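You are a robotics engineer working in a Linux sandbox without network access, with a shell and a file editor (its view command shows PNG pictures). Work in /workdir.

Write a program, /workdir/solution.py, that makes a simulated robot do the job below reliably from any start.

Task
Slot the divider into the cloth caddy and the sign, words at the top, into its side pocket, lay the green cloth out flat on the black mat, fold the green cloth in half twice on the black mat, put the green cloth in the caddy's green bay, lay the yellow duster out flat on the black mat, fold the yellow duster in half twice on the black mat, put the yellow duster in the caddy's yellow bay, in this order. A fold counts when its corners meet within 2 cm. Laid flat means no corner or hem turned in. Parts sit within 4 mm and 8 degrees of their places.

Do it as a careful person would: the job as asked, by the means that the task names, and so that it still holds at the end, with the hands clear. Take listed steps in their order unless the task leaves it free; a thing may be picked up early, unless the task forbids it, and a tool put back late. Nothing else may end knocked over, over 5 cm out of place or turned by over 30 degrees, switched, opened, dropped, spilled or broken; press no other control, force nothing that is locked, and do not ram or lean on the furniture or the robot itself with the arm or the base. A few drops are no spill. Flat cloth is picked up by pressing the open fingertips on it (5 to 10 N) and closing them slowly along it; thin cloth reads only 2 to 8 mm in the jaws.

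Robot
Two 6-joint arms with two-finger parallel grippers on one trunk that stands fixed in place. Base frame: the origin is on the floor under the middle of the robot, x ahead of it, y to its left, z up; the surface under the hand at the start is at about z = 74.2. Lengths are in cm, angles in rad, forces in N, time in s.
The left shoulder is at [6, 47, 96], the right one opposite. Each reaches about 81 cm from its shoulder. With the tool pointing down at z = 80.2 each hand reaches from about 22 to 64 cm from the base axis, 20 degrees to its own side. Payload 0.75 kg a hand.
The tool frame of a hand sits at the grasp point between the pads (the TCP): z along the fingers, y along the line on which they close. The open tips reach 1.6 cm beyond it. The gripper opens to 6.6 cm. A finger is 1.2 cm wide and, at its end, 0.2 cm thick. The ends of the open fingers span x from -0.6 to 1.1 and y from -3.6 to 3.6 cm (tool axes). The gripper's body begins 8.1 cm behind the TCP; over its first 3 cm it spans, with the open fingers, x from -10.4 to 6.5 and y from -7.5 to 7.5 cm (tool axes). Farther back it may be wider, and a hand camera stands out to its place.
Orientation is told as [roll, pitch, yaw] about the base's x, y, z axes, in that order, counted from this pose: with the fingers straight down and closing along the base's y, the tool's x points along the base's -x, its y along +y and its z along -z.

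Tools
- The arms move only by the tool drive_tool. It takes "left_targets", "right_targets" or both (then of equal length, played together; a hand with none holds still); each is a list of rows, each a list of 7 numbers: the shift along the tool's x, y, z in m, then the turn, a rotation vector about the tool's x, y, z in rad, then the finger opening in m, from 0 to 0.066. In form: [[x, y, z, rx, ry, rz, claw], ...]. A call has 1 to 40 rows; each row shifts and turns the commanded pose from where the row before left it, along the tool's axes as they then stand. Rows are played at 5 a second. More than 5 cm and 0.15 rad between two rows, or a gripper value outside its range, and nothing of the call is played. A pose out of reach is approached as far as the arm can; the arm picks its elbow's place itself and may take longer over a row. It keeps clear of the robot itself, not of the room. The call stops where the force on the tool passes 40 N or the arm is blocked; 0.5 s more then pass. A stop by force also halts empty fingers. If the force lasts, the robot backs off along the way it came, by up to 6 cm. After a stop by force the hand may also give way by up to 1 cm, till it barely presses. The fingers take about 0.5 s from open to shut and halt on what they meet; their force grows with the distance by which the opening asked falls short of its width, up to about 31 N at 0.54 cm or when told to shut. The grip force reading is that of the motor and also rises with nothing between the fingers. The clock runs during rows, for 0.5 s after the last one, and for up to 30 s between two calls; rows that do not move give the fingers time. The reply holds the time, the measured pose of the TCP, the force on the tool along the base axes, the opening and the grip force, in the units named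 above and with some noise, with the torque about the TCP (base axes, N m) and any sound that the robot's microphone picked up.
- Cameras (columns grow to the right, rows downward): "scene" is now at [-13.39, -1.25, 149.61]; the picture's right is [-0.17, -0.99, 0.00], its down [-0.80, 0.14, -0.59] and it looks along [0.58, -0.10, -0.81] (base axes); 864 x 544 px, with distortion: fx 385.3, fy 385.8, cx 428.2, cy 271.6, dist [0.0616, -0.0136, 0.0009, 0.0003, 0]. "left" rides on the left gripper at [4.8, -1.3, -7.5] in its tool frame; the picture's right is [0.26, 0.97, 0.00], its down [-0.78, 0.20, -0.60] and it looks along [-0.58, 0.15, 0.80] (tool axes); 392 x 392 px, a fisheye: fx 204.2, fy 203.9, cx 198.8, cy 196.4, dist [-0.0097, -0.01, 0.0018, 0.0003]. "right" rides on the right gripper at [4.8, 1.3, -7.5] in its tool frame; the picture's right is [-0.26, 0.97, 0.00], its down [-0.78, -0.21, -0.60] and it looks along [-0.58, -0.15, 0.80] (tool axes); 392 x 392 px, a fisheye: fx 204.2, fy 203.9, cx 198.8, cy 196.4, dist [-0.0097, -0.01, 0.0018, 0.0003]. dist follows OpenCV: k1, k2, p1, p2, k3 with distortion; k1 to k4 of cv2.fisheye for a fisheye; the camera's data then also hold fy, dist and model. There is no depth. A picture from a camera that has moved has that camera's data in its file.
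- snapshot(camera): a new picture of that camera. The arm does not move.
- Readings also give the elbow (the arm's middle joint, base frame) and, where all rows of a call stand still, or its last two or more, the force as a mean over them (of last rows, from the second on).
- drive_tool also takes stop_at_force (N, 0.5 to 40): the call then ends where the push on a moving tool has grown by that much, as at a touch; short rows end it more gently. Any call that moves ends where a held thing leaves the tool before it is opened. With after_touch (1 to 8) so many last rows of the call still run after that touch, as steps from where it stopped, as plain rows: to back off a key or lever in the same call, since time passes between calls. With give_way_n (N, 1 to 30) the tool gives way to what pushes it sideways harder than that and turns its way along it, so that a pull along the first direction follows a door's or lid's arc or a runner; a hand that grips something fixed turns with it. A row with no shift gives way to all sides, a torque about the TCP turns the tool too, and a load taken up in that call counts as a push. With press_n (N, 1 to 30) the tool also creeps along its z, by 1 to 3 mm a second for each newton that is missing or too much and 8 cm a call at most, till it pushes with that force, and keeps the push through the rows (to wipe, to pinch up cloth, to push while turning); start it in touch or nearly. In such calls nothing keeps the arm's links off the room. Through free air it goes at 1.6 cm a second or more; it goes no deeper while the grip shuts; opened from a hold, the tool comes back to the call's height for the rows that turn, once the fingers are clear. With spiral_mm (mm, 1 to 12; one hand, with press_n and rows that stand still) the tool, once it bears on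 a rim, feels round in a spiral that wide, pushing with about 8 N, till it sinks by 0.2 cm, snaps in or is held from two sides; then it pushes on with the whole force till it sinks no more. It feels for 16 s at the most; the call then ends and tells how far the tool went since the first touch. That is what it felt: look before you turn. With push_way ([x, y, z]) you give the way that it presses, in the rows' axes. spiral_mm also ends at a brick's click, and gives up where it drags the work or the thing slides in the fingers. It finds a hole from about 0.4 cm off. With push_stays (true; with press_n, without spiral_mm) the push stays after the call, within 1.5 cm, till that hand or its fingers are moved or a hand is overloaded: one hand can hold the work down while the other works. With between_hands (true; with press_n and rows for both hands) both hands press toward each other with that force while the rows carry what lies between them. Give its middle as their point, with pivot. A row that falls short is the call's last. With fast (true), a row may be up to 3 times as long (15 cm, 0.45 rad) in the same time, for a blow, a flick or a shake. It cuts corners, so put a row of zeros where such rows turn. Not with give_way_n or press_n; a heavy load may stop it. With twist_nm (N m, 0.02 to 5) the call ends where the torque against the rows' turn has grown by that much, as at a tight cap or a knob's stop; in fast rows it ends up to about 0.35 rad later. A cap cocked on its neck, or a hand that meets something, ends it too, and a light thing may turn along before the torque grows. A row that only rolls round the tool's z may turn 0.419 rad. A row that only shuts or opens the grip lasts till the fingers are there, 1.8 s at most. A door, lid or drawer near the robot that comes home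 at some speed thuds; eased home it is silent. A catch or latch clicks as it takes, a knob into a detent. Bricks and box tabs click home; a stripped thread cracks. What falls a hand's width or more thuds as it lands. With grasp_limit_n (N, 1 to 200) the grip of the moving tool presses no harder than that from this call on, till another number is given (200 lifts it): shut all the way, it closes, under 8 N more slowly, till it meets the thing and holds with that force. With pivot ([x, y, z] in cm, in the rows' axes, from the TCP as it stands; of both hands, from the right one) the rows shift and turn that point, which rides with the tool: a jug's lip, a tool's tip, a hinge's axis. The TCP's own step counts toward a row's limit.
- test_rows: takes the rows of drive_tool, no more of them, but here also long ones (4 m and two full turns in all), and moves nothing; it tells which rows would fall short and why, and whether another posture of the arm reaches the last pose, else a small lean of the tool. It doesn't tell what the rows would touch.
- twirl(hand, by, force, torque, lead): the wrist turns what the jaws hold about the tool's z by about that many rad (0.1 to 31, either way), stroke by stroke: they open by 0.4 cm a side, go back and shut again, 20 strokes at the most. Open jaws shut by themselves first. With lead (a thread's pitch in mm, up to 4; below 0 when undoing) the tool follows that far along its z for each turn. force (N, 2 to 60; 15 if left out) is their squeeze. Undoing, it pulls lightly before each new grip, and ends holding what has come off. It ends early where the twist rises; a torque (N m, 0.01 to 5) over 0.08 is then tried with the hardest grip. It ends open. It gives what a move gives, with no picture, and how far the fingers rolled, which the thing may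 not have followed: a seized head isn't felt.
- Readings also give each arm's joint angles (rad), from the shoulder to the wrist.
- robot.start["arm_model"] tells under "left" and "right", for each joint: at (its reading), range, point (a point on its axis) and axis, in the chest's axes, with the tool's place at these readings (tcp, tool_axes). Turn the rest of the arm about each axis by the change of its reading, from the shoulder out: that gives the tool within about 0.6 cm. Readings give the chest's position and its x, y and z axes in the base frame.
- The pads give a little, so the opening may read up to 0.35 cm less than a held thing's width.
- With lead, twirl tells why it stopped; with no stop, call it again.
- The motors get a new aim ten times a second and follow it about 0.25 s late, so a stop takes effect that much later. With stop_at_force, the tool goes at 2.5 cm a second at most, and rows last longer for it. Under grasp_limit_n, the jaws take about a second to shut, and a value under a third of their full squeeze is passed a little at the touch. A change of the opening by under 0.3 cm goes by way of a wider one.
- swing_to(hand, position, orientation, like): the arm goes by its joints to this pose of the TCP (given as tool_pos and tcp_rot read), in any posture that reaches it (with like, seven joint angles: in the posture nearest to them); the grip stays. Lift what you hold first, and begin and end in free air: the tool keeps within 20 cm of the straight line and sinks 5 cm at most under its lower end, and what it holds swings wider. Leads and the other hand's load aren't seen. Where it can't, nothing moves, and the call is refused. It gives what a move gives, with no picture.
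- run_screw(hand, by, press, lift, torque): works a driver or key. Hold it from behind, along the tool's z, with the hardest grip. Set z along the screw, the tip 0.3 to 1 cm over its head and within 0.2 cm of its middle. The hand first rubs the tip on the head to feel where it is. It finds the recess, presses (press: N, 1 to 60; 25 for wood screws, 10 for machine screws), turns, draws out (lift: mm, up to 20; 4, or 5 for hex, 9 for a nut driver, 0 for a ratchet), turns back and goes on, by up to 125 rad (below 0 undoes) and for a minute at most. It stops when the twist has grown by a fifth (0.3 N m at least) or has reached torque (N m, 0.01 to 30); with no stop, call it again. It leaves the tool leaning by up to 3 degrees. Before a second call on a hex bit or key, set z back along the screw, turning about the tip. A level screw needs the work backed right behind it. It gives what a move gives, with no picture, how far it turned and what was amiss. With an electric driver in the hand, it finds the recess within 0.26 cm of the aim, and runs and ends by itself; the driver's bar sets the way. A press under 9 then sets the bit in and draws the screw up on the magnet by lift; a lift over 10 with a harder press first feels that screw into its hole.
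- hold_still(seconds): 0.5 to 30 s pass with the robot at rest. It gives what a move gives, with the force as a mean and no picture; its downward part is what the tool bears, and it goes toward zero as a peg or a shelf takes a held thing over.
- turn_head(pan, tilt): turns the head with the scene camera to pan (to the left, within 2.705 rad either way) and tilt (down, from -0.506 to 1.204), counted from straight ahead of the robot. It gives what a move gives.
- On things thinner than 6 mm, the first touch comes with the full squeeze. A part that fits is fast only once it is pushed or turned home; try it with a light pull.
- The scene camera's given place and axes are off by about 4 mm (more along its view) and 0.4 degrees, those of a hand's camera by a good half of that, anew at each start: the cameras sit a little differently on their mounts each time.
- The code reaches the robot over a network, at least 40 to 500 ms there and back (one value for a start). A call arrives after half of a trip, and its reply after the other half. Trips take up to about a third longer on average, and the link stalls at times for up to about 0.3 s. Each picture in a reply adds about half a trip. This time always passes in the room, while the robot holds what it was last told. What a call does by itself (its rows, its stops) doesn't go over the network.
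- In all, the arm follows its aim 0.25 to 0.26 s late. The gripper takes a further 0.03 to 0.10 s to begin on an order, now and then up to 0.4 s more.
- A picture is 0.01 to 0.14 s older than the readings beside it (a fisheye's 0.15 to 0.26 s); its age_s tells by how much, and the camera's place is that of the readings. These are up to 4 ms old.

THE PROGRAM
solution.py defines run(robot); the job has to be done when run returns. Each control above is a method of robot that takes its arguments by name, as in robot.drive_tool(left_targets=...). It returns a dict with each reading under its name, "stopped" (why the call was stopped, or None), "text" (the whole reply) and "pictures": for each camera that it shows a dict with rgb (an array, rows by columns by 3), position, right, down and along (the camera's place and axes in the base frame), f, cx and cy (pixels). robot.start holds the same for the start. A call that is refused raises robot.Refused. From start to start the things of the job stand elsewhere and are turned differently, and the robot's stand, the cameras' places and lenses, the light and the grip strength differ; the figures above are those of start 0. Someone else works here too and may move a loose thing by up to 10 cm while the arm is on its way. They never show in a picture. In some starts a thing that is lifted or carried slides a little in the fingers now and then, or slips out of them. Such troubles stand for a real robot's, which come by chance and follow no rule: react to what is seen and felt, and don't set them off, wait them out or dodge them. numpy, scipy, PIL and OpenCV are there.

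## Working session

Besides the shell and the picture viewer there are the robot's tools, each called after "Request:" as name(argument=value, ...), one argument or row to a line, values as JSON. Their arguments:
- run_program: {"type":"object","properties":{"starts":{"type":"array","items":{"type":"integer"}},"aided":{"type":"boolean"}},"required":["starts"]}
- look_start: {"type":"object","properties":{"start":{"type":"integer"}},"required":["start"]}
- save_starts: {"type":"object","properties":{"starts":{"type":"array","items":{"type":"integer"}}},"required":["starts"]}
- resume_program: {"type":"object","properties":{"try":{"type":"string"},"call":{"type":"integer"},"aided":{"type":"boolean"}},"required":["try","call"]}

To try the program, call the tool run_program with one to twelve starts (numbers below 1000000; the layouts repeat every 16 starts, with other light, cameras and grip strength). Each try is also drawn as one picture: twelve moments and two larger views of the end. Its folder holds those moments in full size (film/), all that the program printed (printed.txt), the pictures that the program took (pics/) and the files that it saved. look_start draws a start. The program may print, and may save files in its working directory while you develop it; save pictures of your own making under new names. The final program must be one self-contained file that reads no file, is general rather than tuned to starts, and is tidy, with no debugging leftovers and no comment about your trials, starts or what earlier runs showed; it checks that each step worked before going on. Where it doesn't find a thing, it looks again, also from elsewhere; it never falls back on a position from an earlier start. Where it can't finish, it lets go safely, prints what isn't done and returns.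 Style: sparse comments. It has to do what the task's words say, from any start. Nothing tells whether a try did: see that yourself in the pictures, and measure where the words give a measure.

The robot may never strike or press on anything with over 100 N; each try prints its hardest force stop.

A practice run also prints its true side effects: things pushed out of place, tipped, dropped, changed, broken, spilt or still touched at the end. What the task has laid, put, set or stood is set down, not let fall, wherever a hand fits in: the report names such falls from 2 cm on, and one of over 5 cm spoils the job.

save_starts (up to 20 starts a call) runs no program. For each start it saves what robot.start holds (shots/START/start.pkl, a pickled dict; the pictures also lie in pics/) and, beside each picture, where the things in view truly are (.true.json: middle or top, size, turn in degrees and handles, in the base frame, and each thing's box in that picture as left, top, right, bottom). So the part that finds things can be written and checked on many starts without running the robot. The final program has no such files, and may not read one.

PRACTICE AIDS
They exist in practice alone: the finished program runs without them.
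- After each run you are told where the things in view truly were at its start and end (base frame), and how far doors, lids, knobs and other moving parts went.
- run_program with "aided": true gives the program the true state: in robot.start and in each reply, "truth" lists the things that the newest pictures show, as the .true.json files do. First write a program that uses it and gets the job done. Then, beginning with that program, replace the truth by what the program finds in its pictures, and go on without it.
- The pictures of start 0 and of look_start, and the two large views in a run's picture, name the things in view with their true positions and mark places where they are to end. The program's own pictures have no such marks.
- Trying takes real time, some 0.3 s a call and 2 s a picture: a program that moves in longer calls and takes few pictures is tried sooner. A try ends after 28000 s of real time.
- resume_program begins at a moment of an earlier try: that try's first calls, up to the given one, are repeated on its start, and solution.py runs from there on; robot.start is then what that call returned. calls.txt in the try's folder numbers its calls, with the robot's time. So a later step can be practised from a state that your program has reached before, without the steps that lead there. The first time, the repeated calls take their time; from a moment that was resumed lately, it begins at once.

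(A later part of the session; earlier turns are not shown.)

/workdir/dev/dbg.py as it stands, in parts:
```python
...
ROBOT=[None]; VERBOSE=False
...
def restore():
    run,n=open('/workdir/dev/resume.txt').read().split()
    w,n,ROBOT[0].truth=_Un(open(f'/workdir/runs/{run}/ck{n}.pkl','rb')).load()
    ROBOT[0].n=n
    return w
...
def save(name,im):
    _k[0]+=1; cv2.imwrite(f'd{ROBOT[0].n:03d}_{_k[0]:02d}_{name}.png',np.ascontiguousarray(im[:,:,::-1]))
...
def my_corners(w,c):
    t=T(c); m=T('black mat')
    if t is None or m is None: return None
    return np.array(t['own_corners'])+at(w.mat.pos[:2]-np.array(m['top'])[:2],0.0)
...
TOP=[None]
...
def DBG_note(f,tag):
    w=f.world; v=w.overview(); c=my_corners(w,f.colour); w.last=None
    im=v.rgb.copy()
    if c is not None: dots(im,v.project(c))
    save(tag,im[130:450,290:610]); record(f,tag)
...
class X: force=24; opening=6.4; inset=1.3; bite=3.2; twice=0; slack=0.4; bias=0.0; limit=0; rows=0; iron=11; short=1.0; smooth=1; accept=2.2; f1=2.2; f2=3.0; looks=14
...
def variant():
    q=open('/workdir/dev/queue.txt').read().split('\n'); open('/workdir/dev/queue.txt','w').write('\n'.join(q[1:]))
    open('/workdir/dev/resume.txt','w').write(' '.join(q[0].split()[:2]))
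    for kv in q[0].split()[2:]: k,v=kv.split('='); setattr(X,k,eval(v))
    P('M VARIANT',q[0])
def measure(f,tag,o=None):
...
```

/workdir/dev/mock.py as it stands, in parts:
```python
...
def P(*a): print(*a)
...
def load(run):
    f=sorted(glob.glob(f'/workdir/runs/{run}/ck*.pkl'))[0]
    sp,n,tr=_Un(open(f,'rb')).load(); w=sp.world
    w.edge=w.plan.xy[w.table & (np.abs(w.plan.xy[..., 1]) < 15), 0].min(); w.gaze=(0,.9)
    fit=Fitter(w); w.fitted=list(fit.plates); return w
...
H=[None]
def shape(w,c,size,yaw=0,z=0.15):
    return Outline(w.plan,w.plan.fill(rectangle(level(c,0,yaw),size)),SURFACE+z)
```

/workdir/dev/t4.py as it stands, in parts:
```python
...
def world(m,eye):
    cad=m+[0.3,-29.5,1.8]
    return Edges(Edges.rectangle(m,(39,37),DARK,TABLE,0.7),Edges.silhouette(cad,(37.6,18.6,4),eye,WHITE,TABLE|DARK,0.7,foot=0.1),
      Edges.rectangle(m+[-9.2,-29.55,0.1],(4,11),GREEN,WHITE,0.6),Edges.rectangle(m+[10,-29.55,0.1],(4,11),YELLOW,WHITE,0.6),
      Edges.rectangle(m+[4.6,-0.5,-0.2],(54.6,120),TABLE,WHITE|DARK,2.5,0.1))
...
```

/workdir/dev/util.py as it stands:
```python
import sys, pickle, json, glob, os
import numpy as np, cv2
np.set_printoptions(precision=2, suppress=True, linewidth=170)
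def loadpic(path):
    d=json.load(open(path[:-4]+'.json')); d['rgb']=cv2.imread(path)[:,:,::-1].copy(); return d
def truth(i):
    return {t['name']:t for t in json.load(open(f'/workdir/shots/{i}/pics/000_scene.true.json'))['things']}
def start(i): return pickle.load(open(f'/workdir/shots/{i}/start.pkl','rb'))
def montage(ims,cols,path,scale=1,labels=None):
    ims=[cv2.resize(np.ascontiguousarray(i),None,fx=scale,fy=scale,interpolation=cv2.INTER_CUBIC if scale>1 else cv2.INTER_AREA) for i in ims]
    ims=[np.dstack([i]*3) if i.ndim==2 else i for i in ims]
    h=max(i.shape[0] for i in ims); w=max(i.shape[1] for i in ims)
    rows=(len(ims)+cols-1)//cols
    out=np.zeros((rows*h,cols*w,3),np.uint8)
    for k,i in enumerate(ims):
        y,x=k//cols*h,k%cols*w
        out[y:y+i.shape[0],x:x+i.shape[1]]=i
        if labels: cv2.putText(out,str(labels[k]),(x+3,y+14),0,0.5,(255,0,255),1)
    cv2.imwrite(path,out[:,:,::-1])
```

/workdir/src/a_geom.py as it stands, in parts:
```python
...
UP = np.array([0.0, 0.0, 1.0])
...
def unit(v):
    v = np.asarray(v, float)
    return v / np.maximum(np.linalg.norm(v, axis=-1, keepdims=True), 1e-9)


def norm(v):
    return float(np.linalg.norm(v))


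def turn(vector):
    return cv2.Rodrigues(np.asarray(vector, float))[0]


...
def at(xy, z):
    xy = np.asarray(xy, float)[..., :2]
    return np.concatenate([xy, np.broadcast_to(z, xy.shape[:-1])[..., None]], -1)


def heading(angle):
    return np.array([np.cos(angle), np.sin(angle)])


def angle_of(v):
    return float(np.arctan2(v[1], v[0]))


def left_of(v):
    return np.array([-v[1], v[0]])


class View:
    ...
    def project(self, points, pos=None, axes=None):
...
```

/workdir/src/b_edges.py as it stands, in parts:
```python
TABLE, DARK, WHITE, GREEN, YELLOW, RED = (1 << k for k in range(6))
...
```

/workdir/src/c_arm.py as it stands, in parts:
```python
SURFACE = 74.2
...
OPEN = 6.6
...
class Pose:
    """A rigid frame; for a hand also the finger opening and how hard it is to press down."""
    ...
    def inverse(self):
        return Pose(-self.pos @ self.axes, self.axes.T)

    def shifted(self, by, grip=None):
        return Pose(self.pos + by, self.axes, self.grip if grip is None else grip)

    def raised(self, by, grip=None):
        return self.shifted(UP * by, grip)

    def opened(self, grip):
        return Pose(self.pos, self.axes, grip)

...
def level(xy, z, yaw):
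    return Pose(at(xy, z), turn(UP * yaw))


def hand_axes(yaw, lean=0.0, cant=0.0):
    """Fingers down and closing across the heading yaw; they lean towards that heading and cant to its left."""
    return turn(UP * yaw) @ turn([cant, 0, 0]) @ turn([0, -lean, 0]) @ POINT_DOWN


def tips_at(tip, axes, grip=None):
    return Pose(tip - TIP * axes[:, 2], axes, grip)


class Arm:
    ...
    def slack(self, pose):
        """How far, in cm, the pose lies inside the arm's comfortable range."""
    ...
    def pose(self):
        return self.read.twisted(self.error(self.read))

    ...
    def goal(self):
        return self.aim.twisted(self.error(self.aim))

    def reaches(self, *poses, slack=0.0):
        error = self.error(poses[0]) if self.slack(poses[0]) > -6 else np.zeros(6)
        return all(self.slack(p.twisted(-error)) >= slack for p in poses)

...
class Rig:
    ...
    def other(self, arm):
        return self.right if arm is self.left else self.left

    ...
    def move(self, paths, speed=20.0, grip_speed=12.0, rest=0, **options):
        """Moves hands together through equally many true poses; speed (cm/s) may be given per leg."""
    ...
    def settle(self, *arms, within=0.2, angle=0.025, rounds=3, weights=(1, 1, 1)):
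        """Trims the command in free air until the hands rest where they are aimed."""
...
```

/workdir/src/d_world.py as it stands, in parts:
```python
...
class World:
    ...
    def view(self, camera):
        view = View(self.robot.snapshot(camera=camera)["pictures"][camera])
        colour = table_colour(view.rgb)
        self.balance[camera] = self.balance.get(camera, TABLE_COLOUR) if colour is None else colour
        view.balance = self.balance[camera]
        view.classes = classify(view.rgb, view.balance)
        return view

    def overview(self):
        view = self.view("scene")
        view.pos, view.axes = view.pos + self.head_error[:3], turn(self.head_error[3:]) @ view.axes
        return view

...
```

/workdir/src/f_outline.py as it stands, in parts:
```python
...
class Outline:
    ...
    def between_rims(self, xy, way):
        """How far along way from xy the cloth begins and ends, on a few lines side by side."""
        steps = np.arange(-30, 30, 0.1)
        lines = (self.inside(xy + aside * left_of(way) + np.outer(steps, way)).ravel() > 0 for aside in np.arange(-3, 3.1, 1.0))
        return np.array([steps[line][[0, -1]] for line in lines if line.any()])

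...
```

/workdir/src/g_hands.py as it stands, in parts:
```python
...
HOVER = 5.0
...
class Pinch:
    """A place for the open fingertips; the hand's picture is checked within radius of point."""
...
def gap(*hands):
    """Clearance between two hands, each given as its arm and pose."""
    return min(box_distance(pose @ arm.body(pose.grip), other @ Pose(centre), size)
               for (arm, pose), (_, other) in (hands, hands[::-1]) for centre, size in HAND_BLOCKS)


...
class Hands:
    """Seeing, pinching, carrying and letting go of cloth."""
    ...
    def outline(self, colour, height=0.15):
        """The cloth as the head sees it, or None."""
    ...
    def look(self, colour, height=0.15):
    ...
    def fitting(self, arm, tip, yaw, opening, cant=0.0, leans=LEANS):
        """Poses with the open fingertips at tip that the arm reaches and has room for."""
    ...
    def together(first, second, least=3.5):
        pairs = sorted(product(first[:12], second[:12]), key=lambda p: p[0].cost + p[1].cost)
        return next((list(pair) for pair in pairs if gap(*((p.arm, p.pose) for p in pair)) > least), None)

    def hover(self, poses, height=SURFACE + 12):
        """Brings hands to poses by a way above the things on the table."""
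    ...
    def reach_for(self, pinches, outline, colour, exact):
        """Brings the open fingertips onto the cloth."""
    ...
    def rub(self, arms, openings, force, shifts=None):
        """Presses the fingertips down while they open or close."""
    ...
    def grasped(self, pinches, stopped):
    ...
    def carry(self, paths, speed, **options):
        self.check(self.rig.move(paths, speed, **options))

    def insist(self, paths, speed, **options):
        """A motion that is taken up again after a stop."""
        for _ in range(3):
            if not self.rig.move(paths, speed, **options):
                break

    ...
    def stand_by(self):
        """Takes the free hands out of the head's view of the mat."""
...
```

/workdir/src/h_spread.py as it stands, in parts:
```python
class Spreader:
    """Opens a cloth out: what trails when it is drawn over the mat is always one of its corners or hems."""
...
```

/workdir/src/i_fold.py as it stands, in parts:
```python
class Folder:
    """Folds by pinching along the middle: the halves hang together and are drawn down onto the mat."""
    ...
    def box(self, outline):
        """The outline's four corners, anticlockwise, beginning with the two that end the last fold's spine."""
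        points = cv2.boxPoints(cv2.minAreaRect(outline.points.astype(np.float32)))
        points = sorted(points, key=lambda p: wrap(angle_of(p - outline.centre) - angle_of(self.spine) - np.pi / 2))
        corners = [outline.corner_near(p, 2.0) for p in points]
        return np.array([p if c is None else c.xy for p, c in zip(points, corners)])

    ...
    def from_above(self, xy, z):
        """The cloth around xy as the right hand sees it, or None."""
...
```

```bash
cd /workdir; cat > dev/p_s.py <<'E'
X.b=3.2; X.g=4.5; X.c0=0.12; X.force=14; X.inset=1.5; X.c1=0.08; X.f1=8; X.anchor=0; X.over=1.0; X.xf=31.5; X.vis=0
def zs(f,tag):
    f.world.overview(); f.world.last=None; c=my_corners(f.world,f.colour)
    P('M  ',tag,ROBOT[0].n,'w',[a.width for a in f.rig.arms],np.round(c-[0,0,74.2],1).tolist(),'tips',[np.round(a.pose.tip-[0,0,74.2],1).tolist() for a in f.rig.arms]); return c
def shot(f,arm,tag):
    v=f.world.view(arm.name); c=v.project(arm.read.tip).astype(int); save(tag,cv2.resize(v.rgb[c[1]-90:c[1]+70,c[0]-80:c[0]+80][::-1,::-1],(320,320),interpolation=cv2.INTER_CUBIC))
def end_pinches(self,outline):
    hands,corners=self.hands,self.box(outline); found=[]
    for arm,(a,b) in zip(self.rig.arms,(corners[[3,0]],corners[[2,1]])):
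        along=unit(left_of(corners[3]-corners[2])); along*=np.sign(along[0]); outward=-arm.side*left_of(along)
        line=a-outward*(X.b-X.g/2); depth=np.median(outline.between_rims(a-5*outward,along),0)
        opts=[]
        for hand,x,leans in ((arm,X.inset,(0.45,0.55,0.63)),(self.rig.other(arm),depth[1]-2.3,(0.07,0.0,-0.08,-0.16,-0.24))):
            tip=at(line+x*along,SURFACE+self.thickness*(1+(X.b>X.g)))
            opts.append([Pinch(hand,pose,tip[:2],16,along,cost) for cost,pose in hands.fitting(hand,tip,angle_of(along),X.g,arm.side*X.c0,leans)])
        pair=hands.together(*opts,2.7)
        P('M   options',[len(o) for o in opts],bool(pair),line)
        if pair: found.append((pair,a,outward))
    return found[0]
def fold_s(self,outline):
    hands,rig=self.hands,self.rig; t=self.thickness; length=self.side-X.b
    pinches,corner,outward=end_pinches(self,outline); near,far=pinches; arms=[p.arm for p in pinches]
    hands.hover({near.arm: near.pose.shifted(at(-2.9 * near.along, HOVER)), far.arm: far.pose.raised(HOVER)})
    c0=zs(self,'start'); held=np.argsort([norm(q[:2]-corner) for q in c0])
    hands.reach_for(pinches,outline,self.colour,True); shot(self,near.arm,'touch')
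    inner=near.arm.pose.tip[:2]-outward*X.g/2; rel=c0[held[:2],:2].mean(0)-inner; P('M   true bite',rel@outward,'inset',-rel@near.along)
    way={a:at(outward,0.0)*X.anchor/2 for a in arms}
    hands.grasped(pinches,hands.rub(arms,np.r_[np.linspace(X.g,0,int(2*X.g)+2),0,0],X.force,way)); shot(self,near.arm,'nip'); zs(self,'nip')
    start = level((near.pose.tip + far.pose.tip) / 2, near.pose.tip[2], angle_of(near.along))
    holds = {p.arm: start.inverse() @ tips_at(p.pose.tip,turn(at(near.along,0.0)*-near.arm.side*X.c0)@p.pose.axes) for p in pinches}
    yaw=-near.arm.side*np.pi/2
    def carried(frames): return {arm:[(frame@hold).opened(0.0) for frame in frames] for arm,hold in holds.items()}
    def frame(x,y,z,cant,dyaw=0.0): return Pose([x,y,SURFACE+z],turn(UP*dyaw)@turn([0,cant,0])@turn(UP*yaw))
    edge=self.world.edge; far_x=X.xf+0.8*length
    for cant,y in product((0.2,0.1,0.0,-0.15,-0.3),(-3,-1,1,3)):
        y=y*near.arm.side
        fr=[frame(edge-3.5,y,length+3,0.2),frame(edge-3.5,y,0.5*length,0.4),frame(edge+5,y,9,0.45),frame(far_x-8,y,10,0.3),frame(far_x,y,10,cant)]
        if all(a.reaches(*p[-2:],slack=0.3) for a,p in carried(fr).items()): break
    P('M   bar',cant,y,[[round(a.slack(q),1) for q in p] for a,p in carried(fr).items()])
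    lifted=[start.shifted(at(-outward*d,z)) for d,z in ((1,8),(2,0.7*length),(2,length+2))]
    turning=[level(lifted[-1].pos+share**2*(fr[0].pos-lifted[-1].pos),lifted[-1].pos[2],start.yaw+share*(yaw-start.yaw)) for share in (0.2,0.4,0.6,0.8)]
    hands.carry(carried([*lifted,*turning,fr[0]]),14,rest=3); DBG_note(self,'hang2'); zs(self,'hang')
    hands.carry(carried(fr[1:]),12,rest=1)
    hands.carry(carried([frame(X.xf+15,y,11,0.0)]),10,rest=1); DBG_note(self,'half'); c=zs(self,'half')
    target=c[held[2:],:2].mean(0)
    dyaw=0.0; span=norm(near.pose.tip-far.pose.tip)
    end=target+[rel@outward+0.1,near.arm.side*(rel@near.along-span/2)]
    z=4*t
    fr=[frame(end[0]+dx,end[1],zz,cant) for dx,zz,cant in ((7,9,-0.15),(3,5.5,-0.3),(0.5,z+2,-0.2),(0,z+1.0,X.c1))]
    hands.carry(carried(fr),10,rest=1); rig.settle(*arms,within=0.12,rounds=3,weights=(1,1,0.4)); shot(self,near.arm,'over'); zs(self,'over')
    hands.carry(carried([frame(end[0],end[1],z-0.4,X.c1)]),4); hands.held.clear()
    gs=np.r_[0,0,np.linspace(0,X.b+X.over,9),X.b+X.over]
    if X.f1: hands.rub(arms,np.minimum(gs,OPEN),X.f1,{a:np.array([-0.5,0,0.5*X.c1]) for a in arms})
    else: rig.move({a:a.goal.shifted(np.array([-0.5,0,0.5*X.c1])*gs[-1],gs[-1]) for a in arms},10,grip_speed=4)
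    shot(self,near.arm,'open'); zs(self,'open')
    hands.insist({a:a.goal.raised(5.0) for a in arms},8); shot(self,near.arm,'up'); zs(self,'up')
    self.spine=heading(0.0)
@guarded
def run(robot):
    variant(); f=restore(); TOP[0]=f; h=f.hands; colour=f.colour
    o=h.look(colour,0.15+f.thickness); measure(f,'f1',o)
    fold_s(f,o)
    o=h.look(colour,0.15+2*f.thickness); measure(f,'f2',o); f.from_above(o.centre-[3,0],SURFACE+3*f.thickness)
E
cat > dev/t_s.py <<'E'
exec(open('/workdir/dev/mock.py').read())
exec(open('/workdir/dev/p_s.py').read().split('@guarded')[0])
shot=lambda *a:None
w=load('025_start48'); h=H[0]=Hands(w); sp=Spreader(h,GREEN,28.0,0.3); f=Folder(sp); print(w.mat.pos)
st=[0]
def zs(f,tag):
    if tag=='start': return np.array([[31,6,75],[31,6,75],[31,-22,75],[31,-22,75.]])
    return np.array([[31.5,-4,75]]*4)
h.stand_by(); fold_s(f,shape(w,(38.3,-8),(14.8,28)))
E
python dev/t_s.py 2>&1 | cut -c1-250
```

```text
[48.32 -5.3  74.2 ]
M   options [0, 0] False [ 31.   -21.05]
M   options [3, 5] True [31.    5.05]
   touch [array([-0.,  0.]), array([-0.,  0.])]
M   true bite 3.199992639063487 inset 1.5000509451135993
   pinched right 0.4 at [32.5   5.05] [ 0.   0.  -0.3] [-0.9 -1.6 -0.7] 13.5
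   pinched left 0.4 at [43.5   5.05] [ 0.   0.  -0.3] [ 1.2 -1.1  2.4] 13.5
M   bar -0.15 3.0 [[5.5, 3.5, 3.7, 4.4, 4.5], [0.9, 2.4, 3.5, 0.1, 1.1]]
   BAD 31 {'left slack': -2.7} [array([ 21.25,  -2.5 , 102.  ]), array([ 21.25,   8.5 , 102.  ])] ['carry', 'fold_s', '<module>']
   BAD 12 {'right slack': -0.5, 'left slack': -0.1} [array([34.8, -2.5, 76.4]), array([34.8,  8.5, 76.4])] ['carry', 'fold_s', '<module>']
```

```bash
cd /workdir; cat > dev/t_s2.py <<'E'
exec(open('/workdir/dev/mock.py').read())
w=load('025_start48'); h=H[0]=Hands(w); L,R=w.rig.arms
# near = right; both face +y after the turn; right at y-5.5, left at y+5.5
def best(tipR,tipL,facing,cant):
    out=[]
    for ln in (0.2,0.3,0.4,0.5,0.6,0.7):
        for lf in (0.2,0.1,0,-0.1,-0.2,-0.3,-0.4,-0.5):
            a=tips_at(tipR,hand_axes(facing,ln,cant),0.0); b=tips_at(tipL,hand_axes(facing,lf,cant),0.0)
            if min(R.slack(a),L.slack(b))>0.4 and gap((R,a),(L,b))>2.7: out.append((ln,lf))
    return out
for x,z,c in ((21,27,0.2),(21,12,0.4),(30,9,.45),(44,10,.3),(51,10,0.1),(46,11,0),(38,5.5,-.3),(35,1,0.08),(35,1,0)):
    for y in (-3,0,3,6):
        o=best(np.array([x,y-5.5,74.2+z]),np.array([x,y+5.5,74.2+z]),np.pi/2,c)
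        print(x,z,c,y,len(o),[(k,[b for a,b in o if a==k][::6]) for k in sorted({a for a,b in o})])
print(hand_axes(np.pi/2,0,0.3)[:,2])
for k in (0,0.2,0.4,0.6,0.8,1):
    for cx,cy in ((38,3),(34,3),(30,3),(26,3)):
        f=k*np.pi/2; m=np.array([cx,cy,101.]); d=at(heading(f),0.)*5.5
        o=best(m-d,m+d,f,0); print(k,cx,len(o),[(k,[b for a,b in o if a==k][::6]) for k in sorted({a for a,b in o})])
E
python dev/t_s2.py 2>&1 | cut -c1-200
```

```text
21 27 0.2 -3 17 [(0.3, [-0.5]), (0.4, [-0.4]), (0.5, [-0.2]), (0.6, [-0.1]), (0.7, [-0.1])]
21 27 0.2 0 22 [(0.3, [-0.5]), (0.4, [-0.4]), (0.5, [-0.2]), (0.6, [0.1, -0.5]), (0.7, [0.2, -0.4])]
21 27 0.2 3 22 [(0.3, [-0.5]), (0.4, [-0.4]), (0.5, [-0.2]), (0.6, [0.1, -0.5]), (0.7, [0.2, -0.4])]
21 27 0.2 6 22 [(0.3, [-0.5]), (0.4, [-0.4]), (0.5, [-0.2]), (0.6, [0.1, -0.5]), (0.7, [0.2, -0.4])]
21 12 0.4 -3 22 [(0.3, [-0.5]), (0.4, [-0.4]), (0.5, [-0.2]), (0.6, [0.1, -0.5]), (0.7, [0.2, -0.4])]
21 12 0.4 0 22 [(0.3, [-0.5]), (0.4, [-0.4]), (0.5, [-0.2]), (0.6, [0.1, -0.5]), (0.7, [0.2, -0.4])]
21 12 0.4 3 22 [(0.3, [-0.5]), (0.4, [-0.4]), (0.5, [-0.2]), (0.6, [0.1, -0.5]), (0.7, [0.2, -0.4])]
21 12 0.4 6 22 [(0.3, [-0.5]), (0.4, [-0.4]), (0.5, [-0.2]), (0.6, [0.1, -0.5]), (0.7, [0.2, -0.4])]
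30 9 0.45 -3 22 [(0.3, [-0.5]), (0.4, [-0.4]), (0.5, [-0.2]), (0.6, [0.1, -0.5]), (0.7, [0.2, -0.4])]
30 9 0.45 0 22 [(0.3, [-0.5]), (0.4, [-0.4]), (0.5, [-0.2]), (0.6, [0.1, -0.5]), (0.7, [0.2, -0.4])]
30 9 0.45 3 22 [(0.3, [-0.5]), (0.4, [-0.4]), (0.5, [-0.2]), (0.6, [0.1, -0.5]), (0.7, [0.2, -0.4])]
30 9 0.45 6 22 [(0.3, [-0.5]), (0.4, [-0.4]), (0.5, [-0.2]), (0.6, [0.1, -0.5]), (0.7, [0.2, -0.4])]
44 10 0.3 -3 12 [(0.3, [-0.5]), (0.4, [-0.4]), (0.5, [-0.3]), (0.6, [-0.3]), (0.7, [-0.3])]
44 10 0.3 0 15 [(0.3, [-0.5]), (0.4, [-0.4]), (0.5, [-0.2]), (0.6, [-0.2]), (0.7, [-0.2])]
44 10 0.3 3 19 [(0.3, [-0.5]), (0.4, [-0.4]), (0.5, [-0.2]), (0.6, [0]), (0.7, [0])]
44 10 0.3 6 20 [(0.4, [-0.4]), (0.5, [-0.2]), (0.6, [0.1, -0.5]), (0.7, [0.1, -0.5])]
51 10 0.1 -3 5 [(0.3, [-0.5]), (0.4, [-0.5]), (0.5, [-0.5]), (0.6, [-0.5]), (0.7, [-0.5])]
51 10 0.1 0 12 [(0.3, [-0.5]), (0.4, [-0.4]), (0.5, [-0.3]), (0.6, [-0.3]), (0.7, [-0.3])]
51 10 0.1 3 12 [(0.5, [-0.2]), (0.6, [-0.2]), (0.7, [-0.2])]
51 10 0.1 6 10 [(0.6, [-0.1]), (0.7, [-0.1])]
46 11 0 -3 17 [(0.3, [-0.5]), (0.4, [-0.4]), (0.5, [-0.2]), (0.6, [-0.1]), (0.7, [-0.1])]
46 11 0 0 19 [(0.3, [-0.5]), (0.4, [-0.4]), (0.5, [-0.2]), (0.6, [0]), (0.7, [0])]
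46 11 0 3 22 [(0.3, [-0.5]), (0.4, [-0.4]), (0.5, [-0.2]), (0.6, [0.1, -0.5]), (0.7, [0.2, -0.4])]
46 11 0 6 22 [(0.3, [-0.5]), (0.4, [-0.4]), (0.5, [-0.2]), (0.6, [0.1, -0.5]), (0.7, [0.2, -0.4])]
38 5.5 -0.3 -3 1 [(0.4, [-0.4])]
38 5.5 -0.3 0 1 [(0.4, [-0.4])]
38 5.5 -0.3 3 1 [(0.4, [-0.4])]
38 5.5 -0.3 6 2 [(0.5, [-0.2])]
35 1 0.08 -3 14 [(0.3, [-0.5]), (0.4, [-0.4]), (0.5, [-0.2]), (0.6, [0.1, -0.5])]
35 1 0.08 0 22 [(0.3, [-0.5]), (0.4, [-0.4]), (0.5, [-0.2]), (0.6, [0.1, -0.5]), (0.7, [0.2, -0.4])]
35 1 0.08 3 22 [(0.3, [-0.5]), (0.4, [-0.4]), (0.5, [-0.2]), (0.6, [0.1, -0.5]), (0.7, [0.2, -0.4])]
35 1 0.08 6 22 [(0.3, [-0.5]), (0.4, [-0.4]), (0.5, [-0.2]), (0.6, [0.1, -0.5]), (0.7, [0.2, -0.4])]
35 1 0 -3 14 [(0.3, [-0.5]), (0.4, [-0.4]), (0.5, [-0.2]), (0.6, [0.1, -0.5])]
35 1 0 0 14 [(0.3, [-0.5]), (0.4, [-0.4]), (0.5, [-0.2]), (0.6, [0.1, -0.5])]
35 1 0 3 14 [(0.3, [-0.5]), (0.4, [-0.4]), (0.5, [-0.2]), (0.6, [0.1, -0.5])]
35 1 0 6 22 [(0.3, [-0.5]), (0.4, [-0.4]), (0.5, [-0.2]), (0.6, [0.1, -0.5]), (0.7, [0.2, -0.4])]
[-0.3   0.   -0.96]
0 38 0 []
0 34 1 [(0.7, [0.2])]
0 30 5 [(0.6, [0.1]), (0.7, [0.2])]
0 26 10 [(0.5, [-0.2]), (0.6, [0.1]), (0.7, [0.2])]
0.2 38 0 []
0.2 34 3 [(0.6, [0.1]), (0.7, [0.2])]
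0.2 30 13 [(0.5, [-0.2]), (0.6, [0.1]), (0.7, [0.2])]
0.2 26 22 [(0.3, [-0.5]), (0.4, [-0.4]), (0.5, [-0.2]), (0.6, [0.1, -0.5]), (0.7, [0.2, -0.4])]
0.4 38 0 []
0.4 34 22 [(0.3, [-0.5]), (0.4, [-0.4]), (0.5, [-0.2]), (0.6, [0.1, -0.5]), (0.7, [0.2, -0.4])]
0.4 30 22 [(0.3, [-0.5]), (0.4, [-0.4]), (0.5, [-0.2]), (0.6, [0.1, -0.5]), (0.7, [0.2, -0.4])]
0.4 26 22 [(0.3, [-0.5]), (0.4, [-0.4]), (0.5, [-0.2]), (0.6, [0.1, -0.5]), (0.7, [0.2, -0.4])]
0.6 38 19 [(0.3, [-0.5]), (0.4, [-0.4]), (0.5, [-0.2]), (0.6, [0]), (0.7, [0])]
0.6 34 22 [(0.3, [-0.5]), (0.4, [-0.4]), (0.5, [-0.2]), (0.6, [0.1, -0.5]), (0.7, [0.2, -0.4])]
0.6 30 22 [(0.3, [-0.5]), (0.4, [-0.4]), (0.5, [-0.2]), (0.6, [0.1, -0.5]), (0.7, [0.2, -0.4])]
0.6 26 22 [(0.3, [-0.5]), (0.4, [-0.4]), (0.5, [-0.2]), (0.6, [0.1, -0.5]), (0.7, [0.2, -0.4])]
0.8 38 21 [(0.3, [-0.5]), (0.4, [-0.4]), (0.5, [-0.2]), (0.6, [0.1, -0.5]), (0.7, [0.1, -0.5])]
0.8 34 22 [(0.3, [-0.5]), (0.4, [-0.4]), (0.5, [-0.2]), (0.6, [0.1, -0.5]), (0.7, [0.2, -0.4])]
0.8 30 22 [(0.3, [-0.5]), (0.4, [-0.4]), (0.5, [-0.2]), (0.6, [0.1, -0.5]), (0.7, [0.2, -0.4])]
0.8 26 22 [(0.3, [-0.5]), (0.4, [-0.4]), (0.5, [-0.2]), (0.6, [0.1, -0.5]), (0.7, [0.2, -0.4])]
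1 38 22 [(0.3, [-0.5]), (0.4, [-0.4]), (0.5, [-0.2]), (0.6, [0.1, -0.5]), (0.7, [0.2, -0.4])]
1 34 22 [(0.3, [-0.5]), (0.4, [-0.4]), (0.5, [-0.2]), (0.6, [0.1, -0.5]), (0.7, [0.2, -0.4])]
1 30 22 [(0.3, [-0.5]), (0.4, [-0.4]), (0.5, [-0.2]), (0.6, [0.1, -0.5]), (0.7, [0.2, -0.4])]
1 26 22 [(0.3, [-0.5]), (0.4, [-0.4]), (0.5, [-0.2]), (0.6, [0.1, -0.5]), (0.7, [0.2, -0.4])]
```

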